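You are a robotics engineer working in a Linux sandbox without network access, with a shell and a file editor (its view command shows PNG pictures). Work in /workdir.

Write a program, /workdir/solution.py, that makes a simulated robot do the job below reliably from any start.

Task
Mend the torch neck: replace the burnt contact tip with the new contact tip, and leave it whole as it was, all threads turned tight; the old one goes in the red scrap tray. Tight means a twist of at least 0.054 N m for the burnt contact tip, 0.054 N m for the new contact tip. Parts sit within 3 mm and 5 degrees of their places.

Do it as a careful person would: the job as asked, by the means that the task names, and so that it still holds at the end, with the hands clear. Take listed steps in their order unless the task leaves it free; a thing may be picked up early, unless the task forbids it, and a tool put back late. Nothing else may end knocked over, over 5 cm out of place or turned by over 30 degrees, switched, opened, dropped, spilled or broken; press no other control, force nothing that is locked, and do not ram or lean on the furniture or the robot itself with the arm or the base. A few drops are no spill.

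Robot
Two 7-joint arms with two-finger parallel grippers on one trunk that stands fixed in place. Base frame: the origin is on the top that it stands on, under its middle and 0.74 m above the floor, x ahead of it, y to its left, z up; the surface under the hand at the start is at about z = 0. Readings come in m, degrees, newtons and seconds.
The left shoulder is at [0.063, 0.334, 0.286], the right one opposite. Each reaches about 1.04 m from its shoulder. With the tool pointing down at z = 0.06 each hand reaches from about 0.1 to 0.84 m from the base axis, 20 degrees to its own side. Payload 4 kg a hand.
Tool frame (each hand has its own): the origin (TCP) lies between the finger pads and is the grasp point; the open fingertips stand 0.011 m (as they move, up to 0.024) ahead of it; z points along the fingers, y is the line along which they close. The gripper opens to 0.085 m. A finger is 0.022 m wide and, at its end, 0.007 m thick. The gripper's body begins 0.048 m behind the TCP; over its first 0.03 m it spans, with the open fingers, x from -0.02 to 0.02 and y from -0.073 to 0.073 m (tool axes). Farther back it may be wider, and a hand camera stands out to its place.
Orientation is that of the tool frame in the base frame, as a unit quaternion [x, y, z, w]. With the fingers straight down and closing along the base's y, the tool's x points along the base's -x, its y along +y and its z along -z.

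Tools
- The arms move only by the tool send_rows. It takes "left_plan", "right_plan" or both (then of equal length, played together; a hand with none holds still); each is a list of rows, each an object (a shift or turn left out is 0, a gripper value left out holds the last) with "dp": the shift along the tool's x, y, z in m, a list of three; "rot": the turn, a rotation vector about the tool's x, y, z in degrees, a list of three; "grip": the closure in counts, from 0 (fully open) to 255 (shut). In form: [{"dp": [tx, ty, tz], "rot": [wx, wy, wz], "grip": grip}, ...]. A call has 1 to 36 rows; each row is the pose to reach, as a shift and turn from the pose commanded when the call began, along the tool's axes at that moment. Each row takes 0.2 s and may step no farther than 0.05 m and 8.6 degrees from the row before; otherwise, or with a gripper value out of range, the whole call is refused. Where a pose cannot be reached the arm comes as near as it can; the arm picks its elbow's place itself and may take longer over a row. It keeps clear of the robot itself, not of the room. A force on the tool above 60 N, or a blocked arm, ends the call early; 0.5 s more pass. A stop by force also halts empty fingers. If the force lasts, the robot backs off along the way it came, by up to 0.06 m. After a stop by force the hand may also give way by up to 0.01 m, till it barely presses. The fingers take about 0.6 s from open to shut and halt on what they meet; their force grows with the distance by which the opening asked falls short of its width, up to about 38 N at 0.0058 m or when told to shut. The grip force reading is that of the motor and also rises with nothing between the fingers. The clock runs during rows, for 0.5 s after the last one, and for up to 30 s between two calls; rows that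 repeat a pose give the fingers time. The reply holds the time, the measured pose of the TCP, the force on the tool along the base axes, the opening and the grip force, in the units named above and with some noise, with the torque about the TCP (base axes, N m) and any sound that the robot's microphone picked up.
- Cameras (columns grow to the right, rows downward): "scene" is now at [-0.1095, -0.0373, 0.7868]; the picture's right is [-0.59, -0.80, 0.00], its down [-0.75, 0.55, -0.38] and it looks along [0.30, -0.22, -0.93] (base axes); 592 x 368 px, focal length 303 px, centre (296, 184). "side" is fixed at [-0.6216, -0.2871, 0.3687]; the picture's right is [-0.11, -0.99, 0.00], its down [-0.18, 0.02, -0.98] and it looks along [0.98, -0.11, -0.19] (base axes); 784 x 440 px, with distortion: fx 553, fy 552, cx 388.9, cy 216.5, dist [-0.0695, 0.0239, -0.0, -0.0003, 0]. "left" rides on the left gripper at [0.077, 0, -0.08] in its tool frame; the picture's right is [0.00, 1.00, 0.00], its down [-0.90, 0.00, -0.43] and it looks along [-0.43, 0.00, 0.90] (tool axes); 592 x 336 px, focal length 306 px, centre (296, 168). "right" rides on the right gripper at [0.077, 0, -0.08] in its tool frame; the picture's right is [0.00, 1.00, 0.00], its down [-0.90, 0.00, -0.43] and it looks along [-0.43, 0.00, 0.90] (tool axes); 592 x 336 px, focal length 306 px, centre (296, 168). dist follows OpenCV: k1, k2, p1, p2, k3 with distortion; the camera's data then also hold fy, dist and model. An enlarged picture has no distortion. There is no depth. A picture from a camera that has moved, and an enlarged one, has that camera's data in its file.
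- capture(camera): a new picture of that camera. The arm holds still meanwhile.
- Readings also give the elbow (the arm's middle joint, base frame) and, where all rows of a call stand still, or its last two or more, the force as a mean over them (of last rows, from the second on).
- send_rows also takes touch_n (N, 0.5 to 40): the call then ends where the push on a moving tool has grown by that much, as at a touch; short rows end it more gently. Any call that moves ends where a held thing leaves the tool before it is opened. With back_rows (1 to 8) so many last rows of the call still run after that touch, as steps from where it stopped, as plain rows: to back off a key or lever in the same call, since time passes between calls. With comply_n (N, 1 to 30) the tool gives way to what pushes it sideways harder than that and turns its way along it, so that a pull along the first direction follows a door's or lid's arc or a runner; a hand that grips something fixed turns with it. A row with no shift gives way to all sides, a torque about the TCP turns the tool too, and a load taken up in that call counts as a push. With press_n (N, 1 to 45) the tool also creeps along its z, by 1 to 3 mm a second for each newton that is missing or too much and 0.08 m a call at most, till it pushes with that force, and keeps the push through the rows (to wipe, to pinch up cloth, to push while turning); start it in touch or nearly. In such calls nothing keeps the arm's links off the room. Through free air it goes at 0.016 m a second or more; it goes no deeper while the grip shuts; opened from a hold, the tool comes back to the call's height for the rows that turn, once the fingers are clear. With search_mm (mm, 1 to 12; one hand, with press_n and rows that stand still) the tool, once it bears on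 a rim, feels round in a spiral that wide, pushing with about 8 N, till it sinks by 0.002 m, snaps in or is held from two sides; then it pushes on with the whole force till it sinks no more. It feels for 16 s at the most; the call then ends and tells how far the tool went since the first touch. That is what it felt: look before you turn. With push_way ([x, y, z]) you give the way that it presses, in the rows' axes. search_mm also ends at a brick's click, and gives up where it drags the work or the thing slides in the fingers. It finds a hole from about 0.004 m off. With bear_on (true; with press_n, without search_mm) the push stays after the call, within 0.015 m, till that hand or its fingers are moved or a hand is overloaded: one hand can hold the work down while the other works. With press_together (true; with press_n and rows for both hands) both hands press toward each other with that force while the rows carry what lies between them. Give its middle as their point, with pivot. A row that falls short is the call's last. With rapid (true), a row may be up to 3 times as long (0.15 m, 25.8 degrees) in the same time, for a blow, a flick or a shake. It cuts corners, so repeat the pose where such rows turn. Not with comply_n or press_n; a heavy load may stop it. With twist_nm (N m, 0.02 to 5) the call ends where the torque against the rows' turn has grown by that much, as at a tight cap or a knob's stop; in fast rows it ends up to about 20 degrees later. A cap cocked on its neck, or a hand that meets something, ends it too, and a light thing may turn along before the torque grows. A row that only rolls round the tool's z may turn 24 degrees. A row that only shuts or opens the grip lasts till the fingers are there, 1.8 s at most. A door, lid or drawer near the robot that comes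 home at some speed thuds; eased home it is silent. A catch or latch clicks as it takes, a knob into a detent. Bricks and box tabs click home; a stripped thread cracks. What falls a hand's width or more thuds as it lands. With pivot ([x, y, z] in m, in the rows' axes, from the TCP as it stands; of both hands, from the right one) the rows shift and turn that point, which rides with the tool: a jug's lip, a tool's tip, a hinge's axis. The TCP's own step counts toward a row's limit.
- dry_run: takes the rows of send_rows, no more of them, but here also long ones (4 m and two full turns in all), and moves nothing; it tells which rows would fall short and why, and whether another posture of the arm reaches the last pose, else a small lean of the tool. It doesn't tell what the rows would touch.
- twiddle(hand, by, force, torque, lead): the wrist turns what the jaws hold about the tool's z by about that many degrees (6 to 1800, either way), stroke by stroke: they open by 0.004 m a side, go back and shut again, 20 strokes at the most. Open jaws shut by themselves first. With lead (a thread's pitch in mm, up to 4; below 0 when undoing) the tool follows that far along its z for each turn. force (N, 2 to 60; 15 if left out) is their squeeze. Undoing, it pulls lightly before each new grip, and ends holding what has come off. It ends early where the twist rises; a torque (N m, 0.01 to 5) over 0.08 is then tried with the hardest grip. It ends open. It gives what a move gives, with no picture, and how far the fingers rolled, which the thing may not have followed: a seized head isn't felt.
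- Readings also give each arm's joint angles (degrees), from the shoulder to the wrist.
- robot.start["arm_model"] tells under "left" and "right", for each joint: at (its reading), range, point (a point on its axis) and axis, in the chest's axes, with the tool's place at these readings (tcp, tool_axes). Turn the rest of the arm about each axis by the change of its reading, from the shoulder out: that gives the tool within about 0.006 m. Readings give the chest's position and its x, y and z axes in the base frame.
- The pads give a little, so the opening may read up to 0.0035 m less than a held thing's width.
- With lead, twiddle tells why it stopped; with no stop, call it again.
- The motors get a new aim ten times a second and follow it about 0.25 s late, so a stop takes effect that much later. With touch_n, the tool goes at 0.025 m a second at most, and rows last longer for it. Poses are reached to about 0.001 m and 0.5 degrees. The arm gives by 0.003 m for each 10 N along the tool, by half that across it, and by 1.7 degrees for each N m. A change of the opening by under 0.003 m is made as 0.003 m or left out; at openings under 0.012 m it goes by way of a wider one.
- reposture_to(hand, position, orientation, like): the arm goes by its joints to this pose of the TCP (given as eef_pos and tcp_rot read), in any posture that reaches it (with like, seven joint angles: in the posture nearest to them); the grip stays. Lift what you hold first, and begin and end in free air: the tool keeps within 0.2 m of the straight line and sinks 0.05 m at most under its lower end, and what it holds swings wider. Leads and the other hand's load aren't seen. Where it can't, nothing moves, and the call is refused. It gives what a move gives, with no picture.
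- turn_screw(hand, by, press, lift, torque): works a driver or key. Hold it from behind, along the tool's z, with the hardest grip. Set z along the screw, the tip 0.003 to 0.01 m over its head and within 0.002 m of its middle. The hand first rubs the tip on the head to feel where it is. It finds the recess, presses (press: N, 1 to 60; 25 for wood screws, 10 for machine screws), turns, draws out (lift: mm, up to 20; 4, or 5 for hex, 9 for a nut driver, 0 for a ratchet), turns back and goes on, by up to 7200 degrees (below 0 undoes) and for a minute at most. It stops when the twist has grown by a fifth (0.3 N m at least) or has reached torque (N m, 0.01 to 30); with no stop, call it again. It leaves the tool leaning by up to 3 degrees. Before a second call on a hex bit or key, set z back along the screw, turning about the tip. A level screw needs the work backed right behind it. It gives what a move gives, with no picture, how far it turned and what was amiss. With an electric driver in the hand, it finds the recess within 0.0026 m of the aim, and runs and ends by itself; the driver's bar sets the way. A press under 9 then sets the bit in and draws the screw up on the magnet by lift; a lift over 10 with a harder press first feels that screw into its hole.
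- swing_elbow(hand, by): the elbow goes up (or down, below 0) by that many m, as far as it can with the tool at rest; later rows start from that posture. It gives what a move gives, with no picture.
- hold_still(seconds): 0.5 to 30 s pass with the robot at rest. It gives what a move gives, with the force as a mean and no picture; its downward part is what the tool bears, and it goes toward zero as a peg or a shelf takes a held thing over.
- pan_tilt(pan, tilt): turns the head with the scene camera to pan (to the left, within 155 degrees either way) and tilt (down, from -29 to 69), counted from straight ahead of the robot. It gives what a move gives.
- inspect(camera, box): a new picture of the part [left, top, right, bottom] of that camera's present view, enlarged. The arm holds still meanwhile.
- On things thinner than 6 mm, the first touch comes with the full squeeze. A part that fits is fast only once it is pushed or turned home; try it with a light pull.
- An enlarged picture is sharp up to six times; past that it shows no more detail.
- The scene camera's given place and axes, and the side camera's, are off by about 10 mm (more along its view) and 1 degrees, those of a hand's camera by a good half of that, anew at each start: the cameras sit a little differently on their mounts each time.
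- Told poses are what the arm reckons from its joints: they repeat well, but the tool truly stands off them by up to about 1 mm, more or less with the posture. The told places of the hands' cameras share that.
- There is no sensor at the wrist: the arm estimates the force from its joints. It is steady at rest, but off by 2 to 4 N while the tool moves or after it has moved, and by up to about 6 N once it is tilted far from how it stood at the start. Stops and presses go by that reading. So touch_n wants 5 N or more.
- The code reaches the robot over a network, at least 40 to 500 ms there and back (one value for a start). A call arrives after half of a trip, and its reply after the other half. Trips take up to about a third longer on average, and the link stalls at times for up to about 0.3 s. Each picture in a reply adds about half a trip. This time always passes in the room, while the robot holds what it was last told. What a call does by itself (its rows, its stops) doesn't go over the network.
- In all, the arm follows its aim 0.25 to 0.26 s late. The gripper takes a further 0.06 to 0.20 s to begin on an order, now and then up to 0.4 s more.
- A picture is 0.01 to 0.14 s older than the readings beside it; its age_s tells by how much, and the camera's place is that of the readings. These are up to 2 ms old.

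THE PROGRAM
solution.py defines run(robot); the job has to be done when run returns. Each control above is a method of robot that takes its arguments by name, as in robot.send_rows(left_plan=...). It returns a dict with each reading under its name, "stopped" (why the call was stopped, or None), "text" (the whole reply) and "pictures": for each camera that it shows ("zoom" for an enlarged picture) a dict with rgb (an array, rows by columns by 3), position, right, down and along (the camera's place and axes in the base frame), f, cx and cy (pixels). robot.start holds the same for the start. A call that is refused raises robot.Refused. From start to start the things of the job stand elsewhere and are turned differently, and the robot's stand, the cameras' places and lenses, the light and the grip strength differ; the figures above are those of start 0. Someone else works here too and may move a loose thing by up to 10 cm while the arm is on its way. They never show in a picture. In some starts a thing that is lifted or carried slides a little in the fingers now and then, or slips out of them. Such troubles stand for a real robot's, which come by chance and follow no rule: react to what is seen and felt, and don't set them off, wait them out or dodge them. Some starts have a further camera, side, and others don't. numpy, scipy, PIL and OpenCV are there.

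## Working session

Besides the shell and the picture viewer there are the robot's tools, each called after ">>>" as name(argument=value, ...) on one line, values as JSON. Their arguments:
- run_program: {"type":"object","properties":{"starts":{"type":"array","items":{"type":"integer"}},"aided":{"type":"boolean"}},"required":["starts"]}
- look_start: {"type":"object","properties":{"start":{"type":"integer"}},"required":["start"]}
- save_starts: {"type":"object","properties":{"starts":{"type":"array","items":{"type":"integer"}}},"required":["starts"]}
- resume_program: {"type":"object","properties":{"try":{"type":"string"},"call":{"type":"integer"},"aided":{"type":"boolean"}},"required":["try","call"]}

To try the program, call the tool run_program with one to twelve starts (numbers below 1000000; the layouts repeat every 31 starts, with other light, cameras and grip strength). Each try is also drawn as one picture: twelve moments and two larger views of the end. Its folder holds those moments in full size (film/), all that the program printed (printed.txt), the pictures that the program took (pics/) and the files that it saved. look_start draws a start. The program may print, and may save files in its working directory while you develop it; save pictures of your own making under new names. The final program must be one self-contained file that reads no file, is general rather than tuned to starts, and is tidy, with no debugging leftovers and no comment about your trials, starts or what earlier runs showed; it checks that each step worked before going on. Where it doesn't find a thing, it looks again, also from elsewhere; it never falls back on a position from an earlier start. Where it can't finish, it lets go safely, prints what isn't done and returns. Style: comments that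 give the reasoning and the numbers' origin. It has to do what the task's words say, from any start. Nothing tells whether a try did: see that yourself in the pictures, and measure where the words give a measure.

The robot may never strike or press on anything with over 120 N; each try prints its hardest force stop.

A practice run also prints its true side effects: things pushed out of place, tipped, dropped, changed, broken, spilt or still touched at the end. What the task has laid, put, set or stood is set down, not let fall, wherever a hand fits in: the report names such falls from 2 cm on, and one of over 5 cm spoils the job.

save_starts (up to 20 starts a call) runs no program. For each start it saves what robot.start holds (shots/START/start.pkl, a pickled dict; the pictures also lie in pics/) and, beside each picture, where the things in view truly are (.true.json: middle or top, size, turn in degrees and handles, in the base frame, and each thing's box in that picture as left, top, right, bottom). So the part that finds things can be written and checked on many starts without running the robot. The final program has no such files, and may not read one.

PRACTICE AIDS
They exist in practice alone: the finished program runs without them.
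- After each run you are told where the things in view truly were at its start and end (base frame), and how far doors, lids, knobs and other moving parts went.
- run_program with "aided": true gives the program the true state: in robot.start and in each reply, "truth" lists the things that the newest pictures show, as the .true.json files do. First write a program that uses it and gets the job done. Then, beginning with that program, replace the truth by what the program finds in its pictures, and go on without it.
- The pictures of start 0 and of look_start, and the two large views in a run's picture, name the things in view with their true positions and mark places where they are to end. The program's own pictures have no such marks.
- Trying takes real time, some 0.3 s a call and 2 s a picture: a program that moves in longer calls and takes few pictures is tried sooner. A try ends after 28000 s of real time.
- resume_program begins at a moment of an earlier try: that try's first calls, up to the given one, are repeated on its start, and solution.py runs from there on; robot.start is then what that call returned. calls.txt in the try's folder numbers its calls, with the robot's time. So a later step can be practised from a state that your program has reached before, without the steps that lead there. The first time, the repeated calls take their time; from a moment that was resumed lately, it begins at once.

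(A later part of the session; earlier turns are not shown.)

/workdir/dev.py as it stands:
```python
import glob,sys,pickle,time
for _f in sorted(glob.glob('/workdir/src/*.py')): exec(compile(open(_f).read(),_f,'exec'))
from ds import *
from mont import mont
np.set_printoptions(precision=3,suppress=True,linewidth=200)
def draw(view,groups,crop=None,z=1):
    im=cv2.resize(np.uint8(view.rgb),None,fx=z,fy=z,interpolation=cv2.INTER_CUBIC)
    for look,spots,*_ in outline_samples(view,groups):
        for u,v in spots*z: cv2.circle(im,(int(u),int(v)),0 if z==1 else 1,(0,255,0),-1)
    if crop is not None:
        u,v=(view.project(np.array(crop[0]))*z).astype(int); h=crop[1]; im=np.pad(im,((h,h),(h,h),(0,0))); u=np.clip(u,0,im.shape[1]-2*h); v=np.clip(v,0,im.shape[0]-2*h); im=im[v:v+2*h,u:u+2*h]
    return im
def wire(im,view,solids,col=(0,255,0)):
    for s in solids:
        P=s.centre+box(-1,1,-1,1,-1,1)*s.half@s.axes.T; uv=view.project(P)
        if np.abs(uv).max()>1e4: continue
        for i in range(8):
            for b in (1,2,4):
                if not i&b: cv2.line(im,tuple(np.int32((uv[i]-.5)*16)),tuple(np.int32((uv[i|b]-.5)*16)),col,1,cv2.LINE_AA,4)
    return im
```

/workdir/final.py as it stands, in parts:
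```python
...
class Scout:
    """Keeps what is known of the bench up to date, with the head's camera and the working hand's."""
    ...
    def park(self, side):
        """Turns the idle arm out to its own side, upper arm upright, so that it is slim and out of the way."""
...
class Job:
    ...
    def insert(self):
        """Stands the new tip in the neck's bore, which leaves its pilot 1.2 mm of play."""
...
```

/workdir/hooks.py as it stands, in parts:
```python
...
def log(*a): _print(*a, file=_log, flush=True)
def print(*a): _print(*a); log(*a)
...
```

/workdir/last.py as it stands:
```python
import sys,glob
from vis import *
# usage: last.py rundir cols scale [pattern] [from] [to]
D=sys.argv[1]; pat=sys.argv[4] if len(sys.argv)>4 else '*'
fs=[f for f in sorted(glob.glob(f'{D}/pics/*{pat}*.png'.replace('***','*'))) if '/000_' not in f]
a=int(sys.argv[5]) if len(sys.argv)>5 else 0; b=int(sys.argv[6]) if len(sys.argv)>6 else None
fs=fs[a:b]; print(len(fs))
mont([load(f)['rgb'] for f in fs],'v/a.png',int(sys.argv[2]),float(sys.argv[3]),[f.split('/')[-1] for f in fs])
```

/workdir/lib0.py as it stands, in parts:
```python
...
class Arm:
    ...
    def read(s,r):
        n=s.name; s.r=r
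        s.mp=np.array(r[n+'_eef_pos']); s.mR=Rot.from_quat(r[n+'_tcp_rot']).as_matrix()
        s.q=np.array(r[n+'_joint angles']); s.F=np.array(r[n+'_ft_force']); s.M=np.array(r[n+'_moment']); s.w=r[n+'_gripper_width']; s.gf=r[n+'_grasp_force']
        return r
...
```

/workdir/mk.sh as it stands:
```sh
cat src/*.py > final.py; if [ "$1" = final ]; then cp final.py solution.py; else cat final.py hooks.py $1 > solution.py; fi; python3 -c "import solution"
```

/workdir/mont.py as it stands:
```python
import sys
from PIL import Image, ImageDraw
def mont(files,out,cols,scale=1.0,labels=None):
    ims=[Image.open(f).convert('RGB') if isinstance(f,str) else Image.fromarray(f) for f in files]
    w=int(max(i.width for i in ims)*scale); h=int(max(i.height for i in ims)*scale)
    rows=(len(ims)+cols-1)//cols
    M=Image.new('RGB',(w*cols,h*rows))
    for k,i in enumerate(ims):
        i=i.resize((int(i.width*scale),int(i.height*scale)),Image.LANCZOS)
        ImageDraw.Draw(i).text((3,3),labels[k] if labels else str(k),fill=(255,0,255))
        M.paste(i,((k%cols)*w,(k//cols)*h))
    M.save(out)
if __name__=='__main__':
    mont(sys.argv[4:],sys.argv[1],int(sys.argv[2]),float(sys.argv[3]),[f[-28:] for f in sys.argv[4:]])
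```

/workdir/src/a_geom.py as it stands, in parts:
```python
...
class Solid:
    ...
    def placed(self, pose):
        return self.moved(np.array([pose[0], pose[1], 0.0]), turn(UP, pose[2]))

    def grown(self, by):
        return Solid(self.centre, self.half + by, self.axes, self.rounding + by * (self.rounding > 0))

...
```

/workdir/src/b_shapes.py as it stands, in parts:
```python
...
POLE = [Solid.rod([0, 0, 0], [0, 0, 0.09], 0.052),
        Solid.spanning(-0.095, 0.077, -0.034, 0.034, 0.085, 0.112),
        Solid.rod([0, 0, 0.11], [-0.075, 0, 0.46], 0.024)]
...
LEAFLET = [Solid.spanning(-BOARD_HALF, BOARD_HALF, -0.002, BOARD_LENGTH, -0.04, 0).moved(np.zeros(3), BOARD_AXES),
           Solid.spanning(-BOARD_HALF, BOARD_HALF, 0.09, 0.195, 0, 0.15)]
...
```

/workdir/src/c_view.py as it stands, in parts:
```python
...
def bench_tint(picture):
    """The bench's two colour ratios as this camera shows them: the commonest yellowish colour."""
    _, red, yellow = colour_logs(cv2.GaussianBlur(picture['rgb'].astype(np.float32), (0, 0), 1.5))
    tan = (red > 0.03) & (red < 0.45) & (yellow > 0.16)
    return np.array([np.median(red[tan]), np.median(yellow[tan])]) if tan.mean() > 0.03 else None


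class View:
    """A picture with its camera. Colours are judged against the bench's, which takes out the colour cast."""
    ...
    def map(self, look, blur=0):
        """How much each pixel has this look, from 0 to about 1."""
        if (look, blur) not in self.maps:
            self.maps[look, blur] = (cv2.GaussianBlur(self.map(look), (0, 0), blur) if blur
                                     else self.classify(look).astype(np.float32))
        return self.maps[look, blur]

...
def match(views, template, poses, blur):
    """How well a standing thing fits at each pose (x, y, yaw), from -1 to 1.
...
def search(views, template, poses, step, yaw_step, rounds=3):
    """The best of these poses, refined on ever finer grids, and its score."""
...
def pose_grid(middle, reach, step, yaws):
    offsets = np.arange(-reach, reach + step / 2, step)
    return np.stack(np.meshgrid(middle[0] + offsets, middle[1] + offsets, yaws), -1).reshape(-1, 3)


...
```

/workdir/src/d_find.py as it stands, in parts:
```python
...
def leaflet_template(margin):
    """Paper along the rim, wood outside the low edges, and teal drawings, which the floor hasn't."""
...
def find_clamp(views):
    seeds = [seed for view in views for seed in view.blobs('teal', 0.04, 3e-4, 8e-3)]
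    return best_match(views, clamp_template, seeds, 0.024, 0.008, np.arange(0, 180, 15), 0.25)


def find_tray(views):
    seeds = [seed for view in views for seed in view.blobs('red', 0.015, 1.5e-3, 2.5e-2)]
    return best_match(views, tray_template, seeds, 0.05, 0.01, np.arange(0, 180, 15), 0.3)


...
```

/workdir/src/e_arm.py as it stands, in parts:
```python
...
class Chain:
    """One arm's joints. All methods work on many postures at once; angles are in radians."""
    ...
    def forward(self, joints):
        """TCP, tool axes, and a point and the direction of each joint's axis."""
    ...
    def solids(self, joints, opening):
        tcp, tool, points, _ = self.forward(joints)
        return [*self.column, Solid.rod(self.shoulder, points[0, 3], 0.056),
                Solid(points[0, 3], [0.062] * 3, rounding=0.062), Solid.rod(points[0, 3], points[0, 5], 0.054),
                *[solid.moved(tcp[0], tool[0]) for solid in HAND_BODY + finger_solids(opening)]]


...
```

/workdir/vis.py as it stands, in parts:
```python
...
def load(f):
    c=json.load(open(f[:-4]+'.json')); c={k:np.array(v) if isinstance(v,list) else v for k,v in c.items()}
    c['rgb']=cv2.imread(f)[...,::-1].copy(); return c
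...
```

View /workdir/runs/025_start65/film.png

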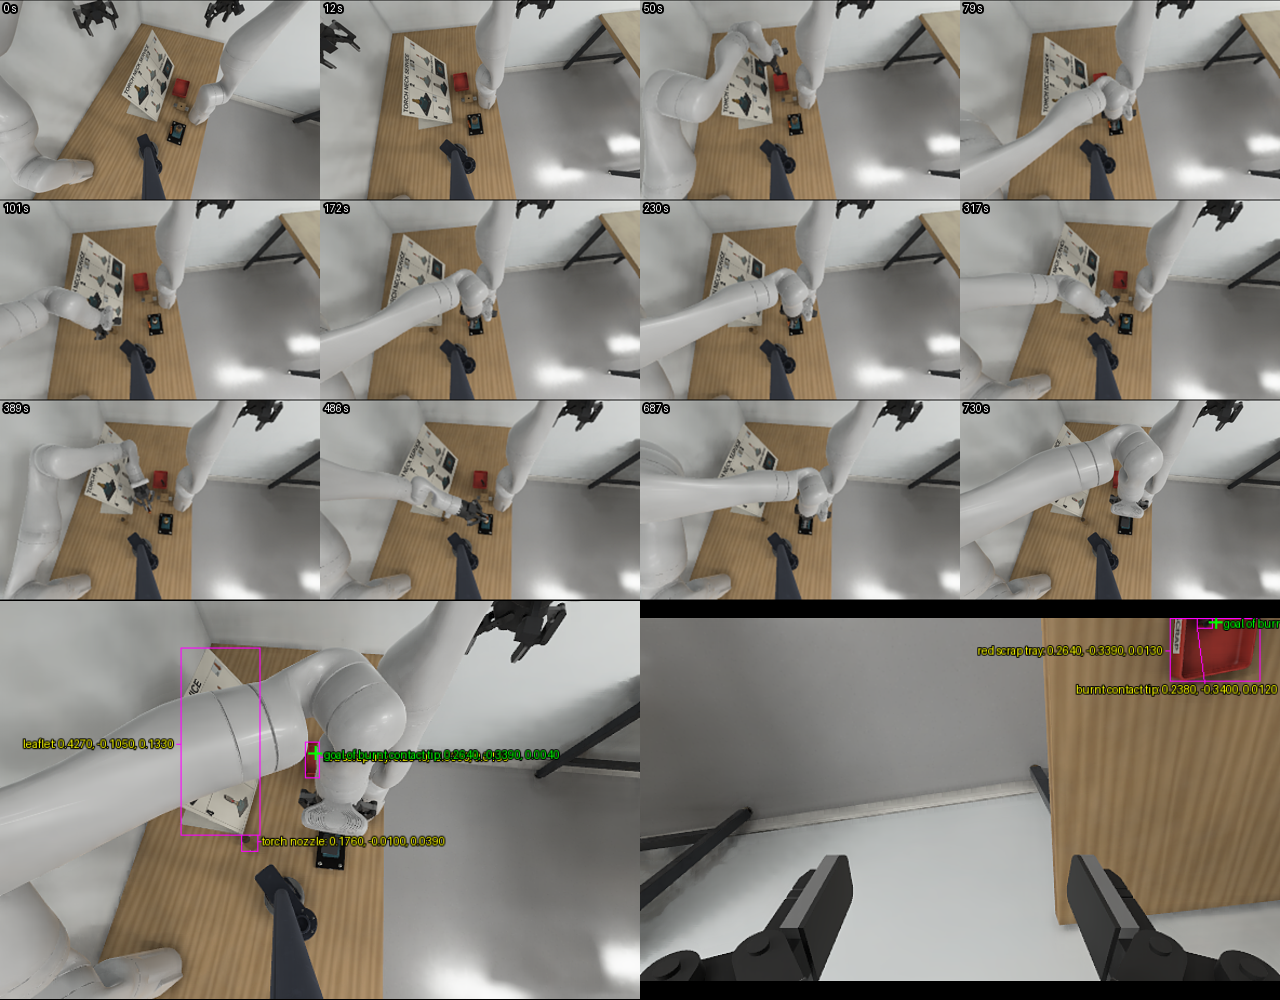

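```bash
cd /workdir && head -24 runs/025_start65/log.txt | cut -c1-200; for s in 62 63 64; do grep -h "bench (" runs/025_start$s/log.txt | cut -c1-250; done; python last.py runs/025_start65 2 1.0 '*' 0 4; cat ds.py; sed -n 1,30p t3.py
```

```text
> survey
> park
  [1] 4s repos 0  [ 0.459  -0.0278  0.4047] [ -0.1  -0.1 180. ] w 0.0851 F [0.0, 0.3, -0.1] q [ 43  33   2  43  -1 104 139]
> scene_views
  [3] capture scene
> scene_views
  [5] capture scene
> scene_views
  [7] capture scene
  [8] inspect scene
> calibrate
  [10] 17s send_ 15  [-0.0033 -0.1653  0.2902] [ 0.4 -0.1 89.8] w 0.0851 F [-0.2, -0.7, -1.7] q [ 82  30 -26  73  13  80 163]
  [12] capture left
  [14] inspect left
  [16] 23s send_ 9  [-0.0034 -0.1659  0.2093] [ -0.1  -0.1 154.9] w 0.0851 F [-0.6, 0.2, 0.8] q [ 92  31  -9  84   5  66 104]
  [18] capture left
  [20] inspect left
  [22] 29s send_ 9  [-0.0033 -0.1646  0.29  ] [  -0.4    0.1 -140. ] w 0.0851 F [-0.8, 0.0, 0.3] q [101  26   6  75  -3  78  45]
  [24] capture left
  [26] inspect left
   cal [-3.5932 -1.4644 -8.2247] [-0.034  -0.2202 -0.049 ] [  0.0251  -0.1797 135.2585] 0.907725321888412
   bench ('clamp', array([  0.0251,  -0.1797, 135.2585])) ('leaflet', None) ('holder', array([ 0.1529, -0.2776, 45.    ])) ('tray', None) 553
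> get_ready
> locate new contact tip
   bench ('clamp', array([  0.0245,  -0.1812, 134.9216])) ('leaflet', array([  0.2977,  -0.1462, 331.75  ])) ('holder', array([ 0.1514, -0.2798, 45.    ])) ('tray', None) 634
   bench ('clamp', array([ 0.1102, -0.1548, 90.2138])) ('leaflet', array([-0.0935, -0.1005, 99.75  ])) ('holder', array([0.0905, 0.0044, 1.25  ])) ('tray', array([  0.0172,   0.1505, 106.875 ])) 604
   bench ('clamp', array([  0.0249,  -0.1804, 135.4335])) ('leaflet', array([  0.2524,  -0.0848, 327.5   ])) ('holder', array([ 0.1526, -0.278 , 45.    ])) ('tray', array([  0.3226,  -0.3268, 135.    ])) 666
4
import pickle,glob,re
def load_all():
    out={}
    for f in sorted(glob.glob('/workdir/runs/*/data.pkl')):
        out[int(re.search(r'start(\d+)',f).group(1))]=f
    return out
def get(s): return pickle.load(open(load_all()[s],'rb'))
from dev import *
def hviews(d,idx,err=None):
    tint=bench_tint(d['log'][4]['cam']); out=[]
    for i in idx:
        e=d['log'][i]; v=View(e['cam'],tint); v.position=e['p']+v.axes@CAMERA_AXES.T@CAMERA_PLACE
        R=v.axes@CAMERA_AXES.T; v.screens=[s.moved(e['p'],R).grown(0.004) for s in finger_solids(e['w'])]
        out.append(v if err is None else v.remounted(err))
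    return out
def clampg(pose,d):
    P=lambda ps:[place(p,pose) for p in ps]
    return [('black',P([box(-d[0],d[0],-d[1],d[1],0,d[2])])),
            ('bright',P([ring(d[6],d[5],a*d[3],b*d[4],16) for a in(-1,1) for b in(-1,1)])),
            (None,P([box(-.029,.029,-.023,.023,.01,.05),np.vstack([ring(.016,.05),ring(.016,.12),ring(.011,.136)])])),
            ('dim',P([np.vstack([ring(d[8],d[7]),ring(d[9],d[7]-0.006)])]))]
D0=np.array([0.0597,0.0396,0.010,0.048,0.028,0.0125,0.0052,0.142,0.0101,0.0114])
if __name__=='__main__':
  for look in ('black','dim'):
    out=[]; t=time.time()
    for s in sorted(load_all())[:16]:
        d=get(s); T=d['truth']['torch nozzle']; views=hviews(d,(3,5,7,9))
        g=np.r_[np.zeros(6),np.array(T['centre'][:2])+[.004,-.003],T['yaw']+2,D0]; sp=np.r_[[.005]*3,[.01]*3,.01,.01,3,[1e-3,1e-3,1e-6,1e-3,1e-3,1e-3,1e-3,1e-6,1e-3,1e-3]]
        def sc(x):
            G=clampg(x[6:9],x[9:]); G[0]=(look,G[0][1]); return [v.remounted(x[:6]) for v in views],G
        x,sup=fit_outlines(sc,g,sp,(0.012,0.008,0.004,0.002,0.001,0.001))
        out.append(np.r_[x[:3]*1e3,np.degrees(x[3:6]),(x[6:8]-T['centre'][:2])*1e3,x[8]-T['yaw'],x[9:]*1e3,sup])
        if look=='dim': print(s,out[-1].round(2))
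    print(look,time.time()-t); print('med',np.median(out,0).round(2)); print('std',np.std(out,0).round(2))
```

View /workdir/v/a.png

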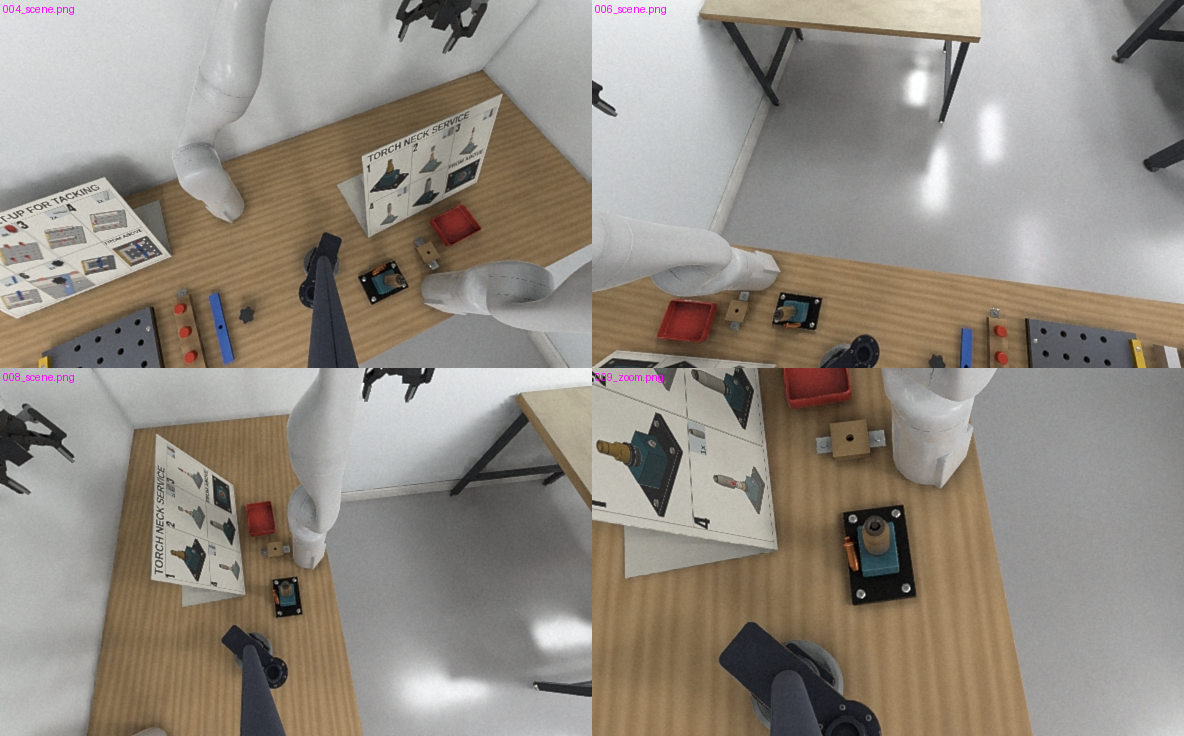

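```bash
cd /workdir && cat > t20.py <<'EOF'
from dev import *
from vis import load
import os
def survey_views(D,s):
    st=pickle.load(open(f'shots/{s%31}/start.pkl','rb')); KL,KR=Chain(st,'left'),Chain(st,'right')
    q=np.array(re.search(r'q \[([^\]]*)\]',open(D+'/log.txt').read()).group(1).split(),float)
    arms=KL.solids(np.radians(q),.085)+KR.solids(np.radians([-90,-5,0,95,0,90,0]),.085)
    tint=bench_tint(load(D+'/pics/000_scene.png')); vs=[]
    for n in ('004_scene','006_scene','008_scene','009_zoom'):
        v=View(load(f'{D}/pics/{n}.png'),tint); v.screens=[x.grown(.006) for x in POLE+arms]; vs.append(v)
    return vs,tint
if __name__=='__main__':
  ims=[]
  for s in (62,63,64,65):
    D=f'runs/025_start{s}'; vs,tint=survey_views(D,s); cl=find_clamp(vs[-2:]); print(s,tint,[bench_tint(dict(rgb=v.rgb)) for v in vs],cl)
    poses = pose_grid(cl, 0.5, 0.025, np.arange(0, 360, 10))
    to_work = cl[:2] - poses[:, :2]
    ahead = to_work[:, 0] * np.sin(np.radians(poses[:, 2])) - to_work[:, 1] * np.cos(np.radians(poses[:, 2]))
    pose, score = search(vs[:3], leaflet_template, poses[ahead > 0.04], 0.025, 10, rounds=4)
    print('  ',pose,score,[round(float(match(vs[:3],[t],pose[None],.002)[0]),2) for t in leaflet_template(.003)], find_tray(vs[-2:]),find_tray(vs))
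    for v in vs[:3:2]: ims.append(wire(np.uint8(v.rgb).copy(),v,[LEAFLET[0].placed(pose)]))
    ims.append(np.uint8(255*np.dstack([vs[2].map('red'),vs[2].map('wood'),vs[2].map('teal')])))
  mont(ims,'v/a.png',3,0.8)
EOF
python t20.py
```

```text
62 [0.148 0.274] [array([0.148, 0.272], dtype=float32), array([0.148, 0.271], dtype=float32), array([0.148, 0.274], dtype=float32), array([0.149, 0.274], dtype=float32)] [  0.025  -0.173 135.   ]
   [  0.303  -0.142 332.5  ] 0.3673155725002289 [0.35, 0.76, 0.88, 0.02, -0.19] None None
63 [0.258 0.339] [array([0.258, 0.341], dtype=float32), array([0.255, 0.322], dtype=float32), array([0.258, 0.333], dtype=float32), array([0.258, 0.329], dtype=float32)] [ 0.117 -0.141 90.   ]
   [-0.083 -0.107 99.375] 0.33246245682239534 [0.59, 0.37, 0.57, 0.29, -0.16] [  0.025   0.163 108.75 ] [  0.009   0.159 106.875]
64 [0.203 0.309] [array([0.203, 0.307], dtype=float32), array([0.203, 0.305], dtype=float32), array([0.202, 0.309], dtype=float32), array([0.204, 0.309], dtype=float32)] [  0.016  -0.169 135.   ]
   [  0.241  -0.078 329.375] 0.35098262429237365 [0.5, 0.45, 0.64, 0.26, -0.09] [  0.309  -0.311 136.875] None
65 [0.179 0.297] [array([0.179, 0.295], dtype=float32), array([0.181, 0.289], dtype=float32), array([0.179, 0.296], dtype=float32), array([0.18 , 0.296], dtype=float32)] [ -0.003  -0.165 135.   ]
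   [  0.248  -0.26  322.5  ] 0.24434809684753417 [0.44, 0.54, 0.42, 0.39, -0.57] [  0.229  -0.321 138.75 ] [  0.239  -0.36  135.   ]
```

View /workdir/v/a.png

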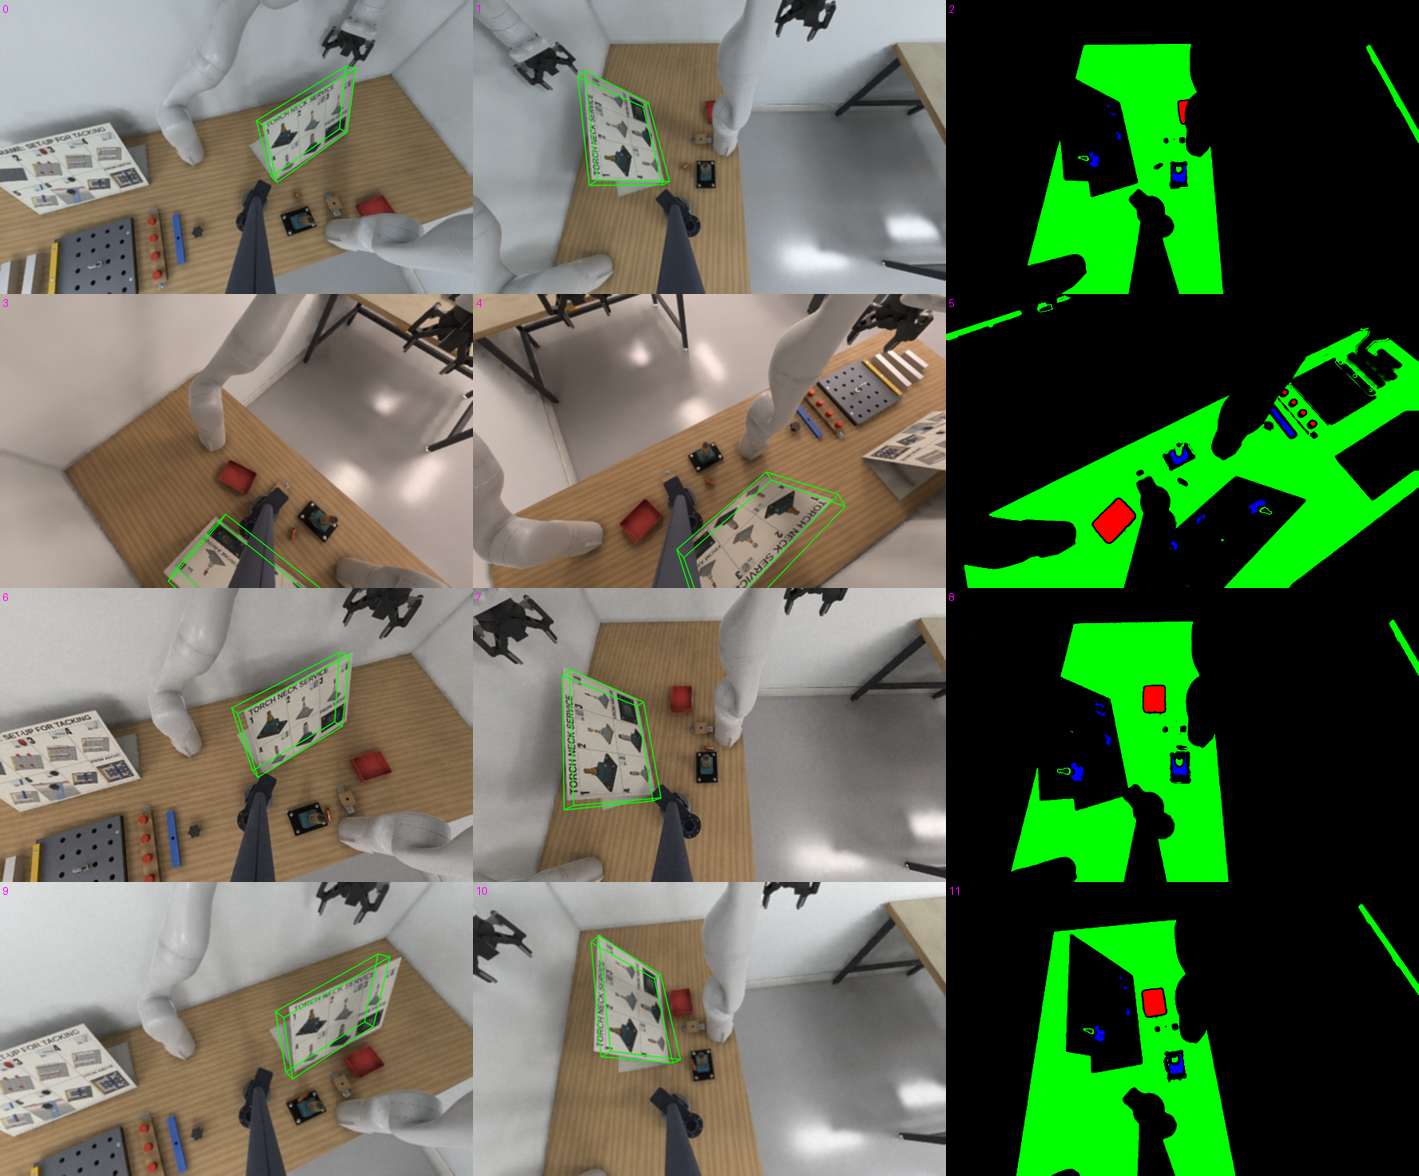

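```bash
cd /workdir && cut -c1-250 runs/025_start64/log.txt | grep -v capture | grep -v inspect | grep -v "   fit" | awk '/fit_new_tip/{f=1} f' | cut -c1-170 | head -190
```

```text
> fit_new_tip
> locate new contact tip
> look_at
  [93] 241s send_ 9  [ 0.1104 -0.2102  0.1196] [ -12.7   12.8 -149.8] w 0.0256 F [3.2, 1.0, -1.0] q [ 57  41 -30  94   7  39  66]
> insert
> bring_to_neck new contact tip
> pick_up new contact tip
> look_at
  [99] 248s send_ 11  [ 0.1526 -0.241   0.0878] [  -0.1   36.  -180. ] w 0.0256 F [2.9, -1.8, 1.0] q [ 48  67 -42  60   4  73 106]
> look_again new contact tip
> take new contact tip
  [102] 252s send_ 1  [ 0.1521 -0.2407  0.0877] [ -0.1  36.  179.9] w 0.0328 F [2.6, -1.2, 0.8] q [ 48  67 -42  60   4  73 106]
  [103] 254s swing 0 {'by': 0.042213686595306} [ 0.152 -0.241  0.088] [  -0.1   36.  -180. ] w 0.0328 F [3.7, 0.0, 0.2] q [ 59  60 -12  61 -23  76 123]
  [104] dry left hand would fall short: (: joint 7 at its end (1 is at the shoulder); short by 0.001 m and 61.0 degrees; another pos
  [105] dry left hand would fall short: (: joint 7 at its end (1 is at the shoulder); short by 0.001 m and 49.0 degrees; another pos
  [106] dry left hand would fall short: (: joint 7 at its end (1 is at the shoulder); short by 0.001 m and 54.0 degrees; another pos
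< go 0.4 False
  [107] dry left hand would fall short: (: joint 6, 7 at its end (1 is at the shoulder); short by 0.001 m and 65.0 degrees; another 
  [108] dry left hand would fall short: (: joint 6, 7 at its end (1 is at the shoulder); short by 0.0 m and 59.0 degrees; another po
  [109] dry left hand would fall short: (: joint 6, 7 at its end (1 is at the shoulder); short by 0.002 m and 82.0 degrees; another 
< go 1.3 False
  [111] 260s send_ 6  [ 0.1178 -0.2275  0.0621] [  -7.3   33.3 -161.6] w 0.0328 F [3.4, 0.3, 0.1] q [ 61  54 -10  80 -31  57 114]
  [112] 261s send_ 1  [ 0.1182 -0.2271  0.062 ] [  -7.3   33.3 -161.6] w 0.0256 F [3.2, 0.0, 0.5] q [ 61  54 -10  80 -31  57 114]
> look_again new contact tip
  [115] 264s send_ 5  [ 0.1071 -0.2306  0.0454] [  -7.5   33.8 -162. ] w 0.0256 F [2.7, -0.4, 1.2] q [ 61  56 -11  80 -31  55 115]
  [116] 267s send_ 10 {'touch_n': 8} [ 0.0955 -0.2326  0.0294] [  -7.3   33.8 -162.2] w 0.0256 F [3.9, -1.3, 1.2] q [ 62  58 -11  80 -31  53 115]
  [117] 268s send_ 1  [ 0.0957 -0.2326  0.0296] [  -7.5   33.8 -162. ] w 0.0167 F [4.0, -1.0, 1.1] q [ 62  58 -11  80 -31  53 115]
  [118] 269s send_ 2  [ 0.1117 -0.2291  0.0526] [  -7.3   33.7 -162. ] w 0.0167 F [3.0, 0.1, -1.1] q [ 61  56 -11  80 -30  56 114]
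< pick_up 4.3 
> lay_out new contact tip
> set_down
  [120] 274s send_ 9  [ 0.2763 -0.1767  0.0674] [  9.2  32.7 165.2] w 0.0167 F [3.5, 0.2, 0.5] q [ 52  67 -11  47 -12  92 139]
> is_bare
< is_bare 0.1 True
> lower
  [123] 277s send_ 1  [ 0.2774 -0.1765  0.0561] [  9.5  33.  165.3] w 0.0167 F [3.5, -0.3, 0.5] q [ 52  69 -11  47 -12  92 139]
  [124] 281s send_ 17 {'touch_n': 6.0} [ 0.2766 -0.1766  0.0298] [  9.5  33.  165.3] w 0.0167 F [2.4, -0.3, 2.1] q [ 52  71  -9  47 -13  89 141] stopped in row 17 TOUCH
  [126] 283s send_ 1  [ 0.2766 -0.1766  0.0296] [  9.5  33.  165.3] w 0.0272 F [2.7, -0.2, 1.4] q [ 52  71  -9  47 -13  89 141]
  [127] 285s send_ 3  [ 0.3037 -0.1843  0.0711] [  9.4  33.  165.3] w 0.0272 F [3.3, -0.9, -0.6] q [ 51  71 -10  37 -13  99 139]
> pick_up new contact tip
> locate new contact tip
> look_at
  [129] 287s send_ 5  [ 0.3032 -0.1708  0.12  ] [  -0.3   17.8 -179.8] w 0.0272 F [0.8, 0.2, 0.6] q [ 53  50  -5  67 -11  73 127]
> take new contact tip
  [134] 293s send_ 1  [ 0.3031 -0.1709  0.1195] [  -0.1   17.9 -179.9] w 0.0272 F [0.6, -0.2, 0.4] q [ 53  50  -5  67 -11  73 127]
  [136] 295s send_ 5  [ 0.2438 -0.178   0.0668] [  -0.5    2.2 -162.9] w 0.0272 F [0.9, -1.0, 1.0] q [ 72  46   6  84  -8  51 100]
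  [137] 296s send_ 1  [ 0.244  -0.178   0.0671] [  -0.5    2.2 -163. ] w 0.0272 F [1.0, -0.9, 0.3] q [ 72  46   6  84  -8  51 100]
> look_again new contact tip
  [140] 299s send_ 4  [ 0.2423 -0.1782  0.0479] [  -0.3    2.3 -163. ] w 0.0272 F [0.7, -1.7, 0.7] q [ 72  48   5  85  -8  48 100]
  [141] 302s send_ 10 {'touch_n': 8} [ 0.242  -0.179   0.0287] [  -0.3    2.3 -163. ] w 0.0272 F [0.8, 0.2, 2.1] q [ 72  49   5  86  -8  46 100]
  [142] 303s send_ 1  [ 0.2419 -0.179   0.0285] [  -0.3    2.3 -162.5] w 0.0121 F [0.5, 0.2, 0.7] q [ 72  49   5  86  -8  46 100]
  [143] 304s send_ 2  [ 0.242  -0.1785  0.057 ] [  -0.5    2.4 -162.5] w 0.0121 F [0.6, -0.3, -1.4] q [ 72  47   6  85  -9  49 100]
< pick_up 2.7 
> lay_out new contact tip
> set_down
< go 2.9 False
< go 2.6 False
< go 2.7 False
< go 2.7 False
< go 2.9 False
< go 2.7 False
  [145] 324s send_ 5  [ 0.2446 -0.1678  0.0684] [  0.6   2.1 164.8] w 0.0121 F [1.1, -1.7, -1.0] q [ 67  45  -2  85   0  51 126]
> is_bare
< is_bare 0.1 True
> lower
  [148] 327s send_ 1  [ 0.244  -0.1675  0.057 ] [  0.6   2.1 164.8] w 0.0121 F [1.8, -0.4, 0.0] q [ 67  46  -3  86   0  49 126]
  [149] 331s send_ 17 {'touch_n': 6.0} [ 0.2439 -0.1677  0.0285] [  0.6   2.1 164.8] w 0.0121 F [0.0, -0.3, 0.8] q [ 67  49  -3  86   1  46 126] stopped in row 17 TOUCH
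  [151] 334s send_ 1  [ 0.2441 -0.1679  0.0284] [  0.8   2.4 164.8] w 0.0259 F [-0.1, 0.0, 0.6] q [ 67  49  -3  86   0  47 126]
  [152] 335s send_ 3  [ 0.2465 -0.1675  0.0788] [  0.8   2.4 164.8] w 0.0259 F [0.7, -0.9, -0.4] q [ 66  45  -4  84   1  53 126]
> pick_up new contact tip
> locate new contact tip
> look_at
  [154] 337s send_ 4  [ 0.3033 -0.1711  0.1193] [  -0.2   18.2 -179.9] w 0.0259 F [2.5, 0.2, -0.3] q [ 53  50  -6  66 -11  73 127]
> take new contact tip
< go 3.0 False
< go 2.8 False
< go 3.2 False
< go 3.2 False
> take new contact tip
  [160] 356s send_ 5  [ 0.2427 -0.168   0.0661] [ -0.5  -1.2 164.9] w 0.0259 F [0.6, 0.6, -0.2] q [ 69  44  -2  88   3  47 123]
> look_again new contact tip
  [163] 360s send_ 4  [ 0.2442 -0.1687  0.0464] [ -0.1  -1.4 164.9] w 0.0259 F [0.0, -0.6, 1.3] q [ 70  46  -2  88   3  45 122]
  [164] 362s send_ 10 {'touch_n': 8} [ 0.2439 -0.1681  0.027 ] [ -0.1  -1.4 164.9] w 0.0259 F [0.4, 0.1, 0.6] q [ 69  48  -2  89   4  42 122]
  [165] 364s send_ 1  [ 0.2439 -0.1682  0.0272] [ -0.1  -1.4 164.9] w 0.0121 F [0.5, 0.3, 0.8] q [ 69  48  -2  89   4  42 122]
  [166] 365s send_ 2  [ 0.2439 -0.1675  0.0553] [ -0.1  -1.4 164.9] w 0.0121 F [1.4, -0.7, -1.0] q [ 70  45  -1  88   3  46 123]
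< pick_up 15.0 
> lay_out new contact tip
> set_down
< go 2.6 False
< go 2.8 False
< go 3.0 False
< go 2.8 False
  [168] 383s send_ 21  [ 0.1638 -0.1361  0.0671] [  0.4   0.6 -29.9] w 0.0121 F [1.4, -0.9, 0.2] q [103  45  42  99 -38  52 -14]
> is_bare
< is_bare 0.1 True
> lower
  [171] 385s send_ 1  [ 0.165  -0.1362  0.0549] [  0.3   0.6 -30. ] w 0.0121 F [1.1, 0.6, 0.0] q [102  46  41 100 -40  50 -13]
  [172] 390s send_ 17 {'touch_n': 6.0} [ 0.1647 -0.1359  0.0272] [  0.4   0.6 -30. ] w 0.0121 F [1.5, 0.3, 1.4] q [101  49  39 100 -42  46 -12] stopped in row 17 TOUCH
  [174] 392s send_ 1  [ 0.1647 -0.1361  0.0272] [  0.3   0.6 -30. ] w 0.0259 F [1.5, 0.2, 0.7] q [101  49  39 100 -42  46 -12]
  [175] 394s send_ 3  [ 0.1652 -0.1362  0.0779] [  0.3   0.5 -30.1] w 0.0259 F [0.8, -1.1, -1.2] q [103  44  42  99 -37  52 -15]
Setback: couldn't get the right grip on the new contact tip
> back_off
  [177] 396s send_ 1  [ 0.1651 -0.136   0.0774] [  0.3   0.6 -30. ] w 0.034 F [0.8, -1.0, -0.9] q [103  44  42  99 -37  52 -15]
> fit_new_tip
> locate new contact tip
> look_at
  [179] 398s send_ 2  [ 0.1473 -0.1266  0.1287] [  0.2  -0.1 -30. ] w 0.034 F [0.0, -0.7, -0.3] q [108  38  46  99 -32  57 -20]
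> insert
> bring_to_neck new contact tip
> pick_up new contact tip
> take new contact tip
  [184] 402s send_ 1  [ 0.1475 -0.1264  0.129 ] [  0.1   0.1 -29.9] w 0.0259 F [0.2, -1.0, 0.4] q [108  38  46  99 -32  57 -20]
  [186] 409s send_ 29  [ 0.195  -0.1526  0.0528] [ 23.1  41.  150.6] w 0.0259 F [3.5, -0.8, 0.2] q [ 57  74 -13  44 -13 102 147]
> look_again new contact tip
  [189] 413s send_ 4  [ 0.1827 -0.147   0.0419] [ 23.4  40.6 150. ] w 0.0259 F [3.2, -1.3, 0.0] q [ 58  73 -11  48 -14  99 148]
  [190] 416s send_ 11 {'touch_n': 8} [ 0.1706 -0.1385  0.0285] [ 23.4  40.6 150. ] w 0.0259 F [5.4, -1.3, 1.1] q [ 58  72 -12  53 -14  95 148]
  [191] 417s send_ 1  [ 0.1706 -0.1385  0.0284] [ 23.4  40.6 150. ] w 0.0121 F [5.1, -1.1, 1.3] q [ 58  72 -12  53 -14  95 148]
  [192] 418s send_ 2  [ 0.1885 -0.1488  0.0467] [ 23.4  40.7 150.2] w 0.0121 F [3.9, -0.4, 0.3] q [ 57  73 -12  47 -14 100 148]
> measure_hold
  [195] dry left hand would fall short: (: joint 6, 7 at its end (1 is at the shoulder); short by 0.001 m and 67.0 degrees; another 
  [196] dry left hand would fall short: (: the arm would meet the other arm; short by 0.005 m and 264.0 degrees; another posture of 
  [197] dry left hand would fall short: (: the arm would meet the other arm; short by 0.005 m and 267.0 degrees; another posture of 
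< go 0.4 False
  [198] dry left hand would fall short: (: joint 6, 7 at its end (1 is at the shoulder); short by 0.001 m and 59.0 degrees; another 
  [199] dry left hand would fall short: (: joint 6, 7 at its end (1 is at the shoulder); short by 0.001 m and 65.0 degrees; another 
  [200] dry left hand would fall short: (: joint 6, 7 at its end (1 is at the shoulder); short by 0.001 m and 61.0 degrees; another 
< go 0.5 False
  [201] dry left hand would fall short: (: joint 6, 7 at its end (1 is at the shoulder); short by 0.002 m and 57.0 degrees; another 
  [202] dry left hand would fall short: (: joint 6, 7 at its end (1 is at the shoulder); short by 0.001 m and 54.0 degrees; another 
  [203] dry left hand would fall short: (: joint 6, 7 at its end (1 is at the shoulder); short by 0.002 m and 60.0 degrees; another 
< go 0.4 False
  [204] dry left hand would fall short: (: joint 6, 7 at its end (1 is at the shoulder); short by 0.002 m and 74.0 degrees; another 
  [205] dry left hand would fall short: (: joint 6, 7 at its end (1 is at the shoulder); short by 0.002 m and 71.0 degrees; another 
  [206] dry left hand would fall short: (: joint 6, 7 at its end (1 is at the shoulder); short by 0.002 m and 68.0 degrees; another 
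< go 0.4 False
  [207] dry left hand would fall short: (: joint 6, 7 at its end (1 is at the shoulder); short by 0.001 m and 55.0 degrees; another 
  [208] dry left hand would fall short: (: joint 6, 7 at its end (1 is at the shoulder); short by 0.001 m and 51.0 degrees; another 
  [209] dry left hand would fall short: (: joint 6, 7 at its end (1 is at the shoulder); short by 0.001 m and 52.0 degrees; another 
< go 0.4 False
> lay_out new contact tip
> set_down
  [211] 428s send_ 4  [ 0.1928 -0.1546  0.0692] [ 12.7  45.7 164.9] w 0.0121 F [4.8, -0.4, -0.1] q [ 52  68 -12  56 -20  92 140]
> is_bare
< is_bare 0.1 True
> lower
  [214] 431s send_ 1  [ 0.1929 -0.1539  0.0566] [ 12.3  45.7 164.6] w 0.0121 F [3.4, -0.1, 0.4] q [ 52  68 -13  57 -20  91 141]
  [215] 435s send_ 17 {'touch_n': 6.0} [ 0.1924 -0.1544  0.0282] [ 12.2  45.6 164.6] w 0.0121 F [3.9, -1.0, 2.5] q [ 52  71 -11  56 -21  89 143] stopped in row 17 TOUCH
  [217] 437s send_ 1  [ 0.1924 -0.1543  0.0281] [ 12.2  45.6 164.6] w 0.0259 F [4.0, -1.0, 1.9] q [ 52  71 -11  56 -21  89 143]
  [218] 439s send_ 3  [ 0.2281 -0.1643  0.062 ] [ 12.2  45.6 164.6] w 0.0259 F [4.5, -0.9, -0.7] q [ 51  72 -11  47 -20  98 141]
> pick_up new contact tip
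> locate new contact tip
> look_at
  [220] 441s send_ 6  [ 0.223  -0.1507  0.1194] [  0.1  18.2 179.7] w 0.0259 F [1.7, 0.0, -1.0] q [ 60  43  -2  81 -16  65 126]
> take new contact tip
  [226] 447s send_ 6  [ 0.2219 -0.1618  0.0525] [ 11.1  46.3 166.3] w 0.0259 F [4.4, -0.6, 0.8] q [ 50  72 -12  50 -20  95 140]
> look_again new contact tip
  [229] 450s send_ 4  [ 0.2059 -0.1583  0.0396] [ 11.6  46.6 165.9] w 0.0259 F [4.0, -0.1, 0.8] q [ 52  72 -11  53 -21  92 142]
  [230] 453s send_ 10 {'touch_n': 8} [ 0.1918 -0.1544  0.0276] [ 11.5  46.6 165.8] w 0.0259 F [4.1, -0.8, -0.2] q [ 52  71 -12  57 -21  89 142]
  [231] 454s send_ 1  [ 0.1921 -0.1545  0.0278] [ 11.5  46.6 165.8] w 0.0121 F [3.7, -0.7, 0.2] q [ 52  71 -12  57 -21  89 142]
  [232] 455s send_ 2  [ 0.2122 -0.1593  0.0463] [ 11.5  46.6 165.9] w 0.0121 F [3.3, -0.8, 0.0] q [ 51  72 -12  52 -20  94 141]
> measure_hold
  [235] dry left hand would fall short: (: joint 6, 7 at its end (1 is at the shoulder); short by 0.002 m and 51.0 degrees; another 
  [236] dry left hand would fall short: (: joint 6, 7 at its end (1 is at the shoulder); short by 0.002 m and 59.0 degrees; another 
  [237] dry left hand would fall short: (: joint 6, 7 at its end (1 is at the shoulder); short by 0.002 m and 61.0 degrees; another 
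< go 0.4 False
  [238] dry left hand would fall short: (: joint 6, 7 at its end (1 is at the shoulder); short by 0.002 m and 51.0 degrees; another 
  [239] dry left hand would fall short: (: joint 6, 7 at its end (1 is at the shoulder); short by 0.001 m and 49.0 degrees; another 
  [240] dry left hand would fall short: (: joint 6, 7 at its end (1 is at the shoulder); short by 0.002 m and 53.0 degrees; another 
< go 0.4 False
  [241] dry left hand would fall short: (: joint 7 at its end (1 is at the shoulder); short by 0.0 m and 37.0 degrees; another postu
  [242] dry left hand would fall short: (: joint 7 at its end (1 is at the shoulder); short by 0.001 m and 44.0 degrees; another pos
  [243] dry left hand would fall short: (: joint 7 at its end (1 is at the shoulder); short by 0.001 m and 38.0 degrees; another pos
< go 0.5 False
  [244] dry left hand would fall short: (: joint 7 at its end (1 is at the shoulder); short by 0.001 m and 43.0 degrees; another pos
  [245] dry left hand would fall short: (: joint 7 at its end (1 is at the shoulder); short by 0.001 m and 40.0 degrees; another pos
  [246] dry left hand would fall short: (: joint 7 at its end (1 is at the shoulder); short by 0.001 m and 36.0 degrees; another pos
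< go 0.4 False
  [247] dry left hand would fall short: (: joint 7 at its end (1 is at the shoulder); short by 0.001 m and 40.0 degrees; another pos
  [248] dry left hand would fall short: (: joint 7 at its end (1 is at the shoulder); short by 0.001 m and 28.0 degrees; another pos
  [249] dry left hand would fall short: (: joint 7 at its end (1 is at the shoulder); short by 0.001 m and 36.0 degrees; another pos
< go 0.5 False
> lay_out new contact tip
> set_down
  [251] 465s send_ 2  [ 0.152 -0.175  0.069] [ 12.1  46.3 165.7] w 0.0121 F [4.3, -0.2, -0.1] q [ 55  67 -14  58 -22  89 137]
> is_bare
< is_bare 0.1 True
> lower
  [254] 468s send_ 1  [ 0.1524 -0.1756  0.057 ] [ 11.7  46.1 165.7] w 0.0121 F [3.8, -0.4, -0.2] q [ 55  68 -14  58 -22  88 138]
  [255] 472s send_ 17 {'touch_n': 6.0} [ 0.1521 -0.1743  0.0278] [ 12.   46.2 165.4] w 0.0121 F [3.4, -0.7, 1.6] q [ 56  71 -13  58 -22  86 140] stopped in row 17 TOUCH
  [257] 474s send_ 1  [ 0.1521 -0.1743  0.0277] [ 12.   46.2 165.4] w 0.0259 F [3.5, -0.7, 1.1] q [ 56  71 -13  58 -22  86 140]
```

```bash
cd /workdir && cat > x1.py <<'EOF'

def run(robot):
    K=Chain(robot.start,'left'); t=[robot.start['time_s']]
    def rep(q,tag):
        tcp,tool,_,_=K.forward(np.radians(q))
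        try: r=robot.reposture_to(hand='left',position=list(tcp[0]),orientation=list(Rotation.from_matrix(tool[0]).as_quat()),like=list(map(float,q)))
        except robot.Refused as e: _print(tag,'REFUSED',e); return
        R=Rotation.from_quat(r['left_tcp_rot']).as_matrix()
        _print(tag,'dt',round(r['time_s']-t[0],1),'dq',(np.array(r['left_joint angles'])-q).round(1),'dp',((r['left_eef_pos']-tcp[0])*1e3).round(1),'ang',round(np.degrees(Rotation.from_matrix(R.T@tool[0]).magnitude()),2),tcp[0].round(3),r['stopped'],[l for l in r['text'].split('\n') if not l.startswith(('left_','right_','chest','head','time_s','left joints','right joints'))]); t[0]=r['time_s']
    q=np.array(robot.start['left_joint angles'])
    r=Scout(robot).park('right'); t[0]=r['time_s']
    rep(np.array([94,26,0,75,0,79,150.]),'above torch')
    rep(np.array([94,26,0,75,0,79,-150.]),'spin 300')
    rep(np.array([94,26,0,75,0,79,-140.]),'spin 10')
    rep(np.array([82,30,-26,73,13,80,-140.]),'elbow')
    rep(np.array([94,33,0,83,0,64,47.]),'lower')
    rep(np.array([94,33,0,83,0,64,167.]),'spin120')
    rep(np.array([94,33,0,83,0,64,173.]),'spin to 173')
    rep(np.array([94,33,0,83,0,64,47.]),'back')
    rep(np.array([94,33,0,83,0,64,-40.]),'toward shoulder')
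    rep(np.array([94,33,0,83,0,64,47.]),'back')
    rep(np.array([80,33,0,88,0,59,47.]),'out')
    rep(np.array([80,43,0,93,0,44,47.]),'low')
    rep(np.array([80,45,0,94,0,41,47.]),'lower')
    rep(np.array([80,33,0,88,0,59,47.]),'out')
    for a in (96,99,102,105,108,111): rep(np.array([a,26,0,75,0,79,47.]),f'to pole {a}')
EOF
sh mk.sh x1.py; python - <<'EOF'
import sys; sys.path.insert(0,'/workdir')
from dev import *
st=pickle.load(open('/workdir/shots/2/start.pkl','rb')); K=Chain(st,'left'); print(np.degrees(K.limits)); print(K.points,K.ways,np.degrees(K.zero))
for q in ([94,26,0,75,0,79,150],[94,33,0,83,0,64,47],[80,33,0,88,0,59,47],[80,43,0,93,0,44,47],[80,45,0,94,0,41,47],[111,26,0,75,0,79,47]): print(K.forward(np.radians(q))[0])
EOF
```

```text
[[-175.  175.]
 [-126.  126.]
 [-175.  175.]
 [   2.  145.]
 [-175.  175.]
 [-117.  117.]
 [-175.  175.]]
[[ 0.06   0.33   0.157]
 [ 0.063  0.335  0.286]
 [ 0.169  0.267  0.455]
 [ 0.266  0.19   0.625]
 [ 0.391  0.034  0.682]
 [ 0.458 -0.044  0.711]
 [ 0.458 -0.044  0.543]] [[ 0.     0.    -1.   ]
 [ 0.581  0.814  0.   ]
 [ 0.485 -0.346  0.803]
 [ 0.779  0.588 -0.216]
 [ 0.627 -0.732  0.268]
 [ 0.759  0.651  0.   ]
 [ 0.     0.    -1.   ]] [ 35.56  36.57 -21.3   39.43  13.   105.52 130.55]
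[[ 0.024 -0.162  0.294]]
[[ 0.023 -0.18   0.191]]
[[ 0.145 -0.161  0.167]]
[[ 0.146 -0.168  0.058]]
[[ 0.146 -0.166  0.036]]
[[-0.118 -0.13   0.294]]
```

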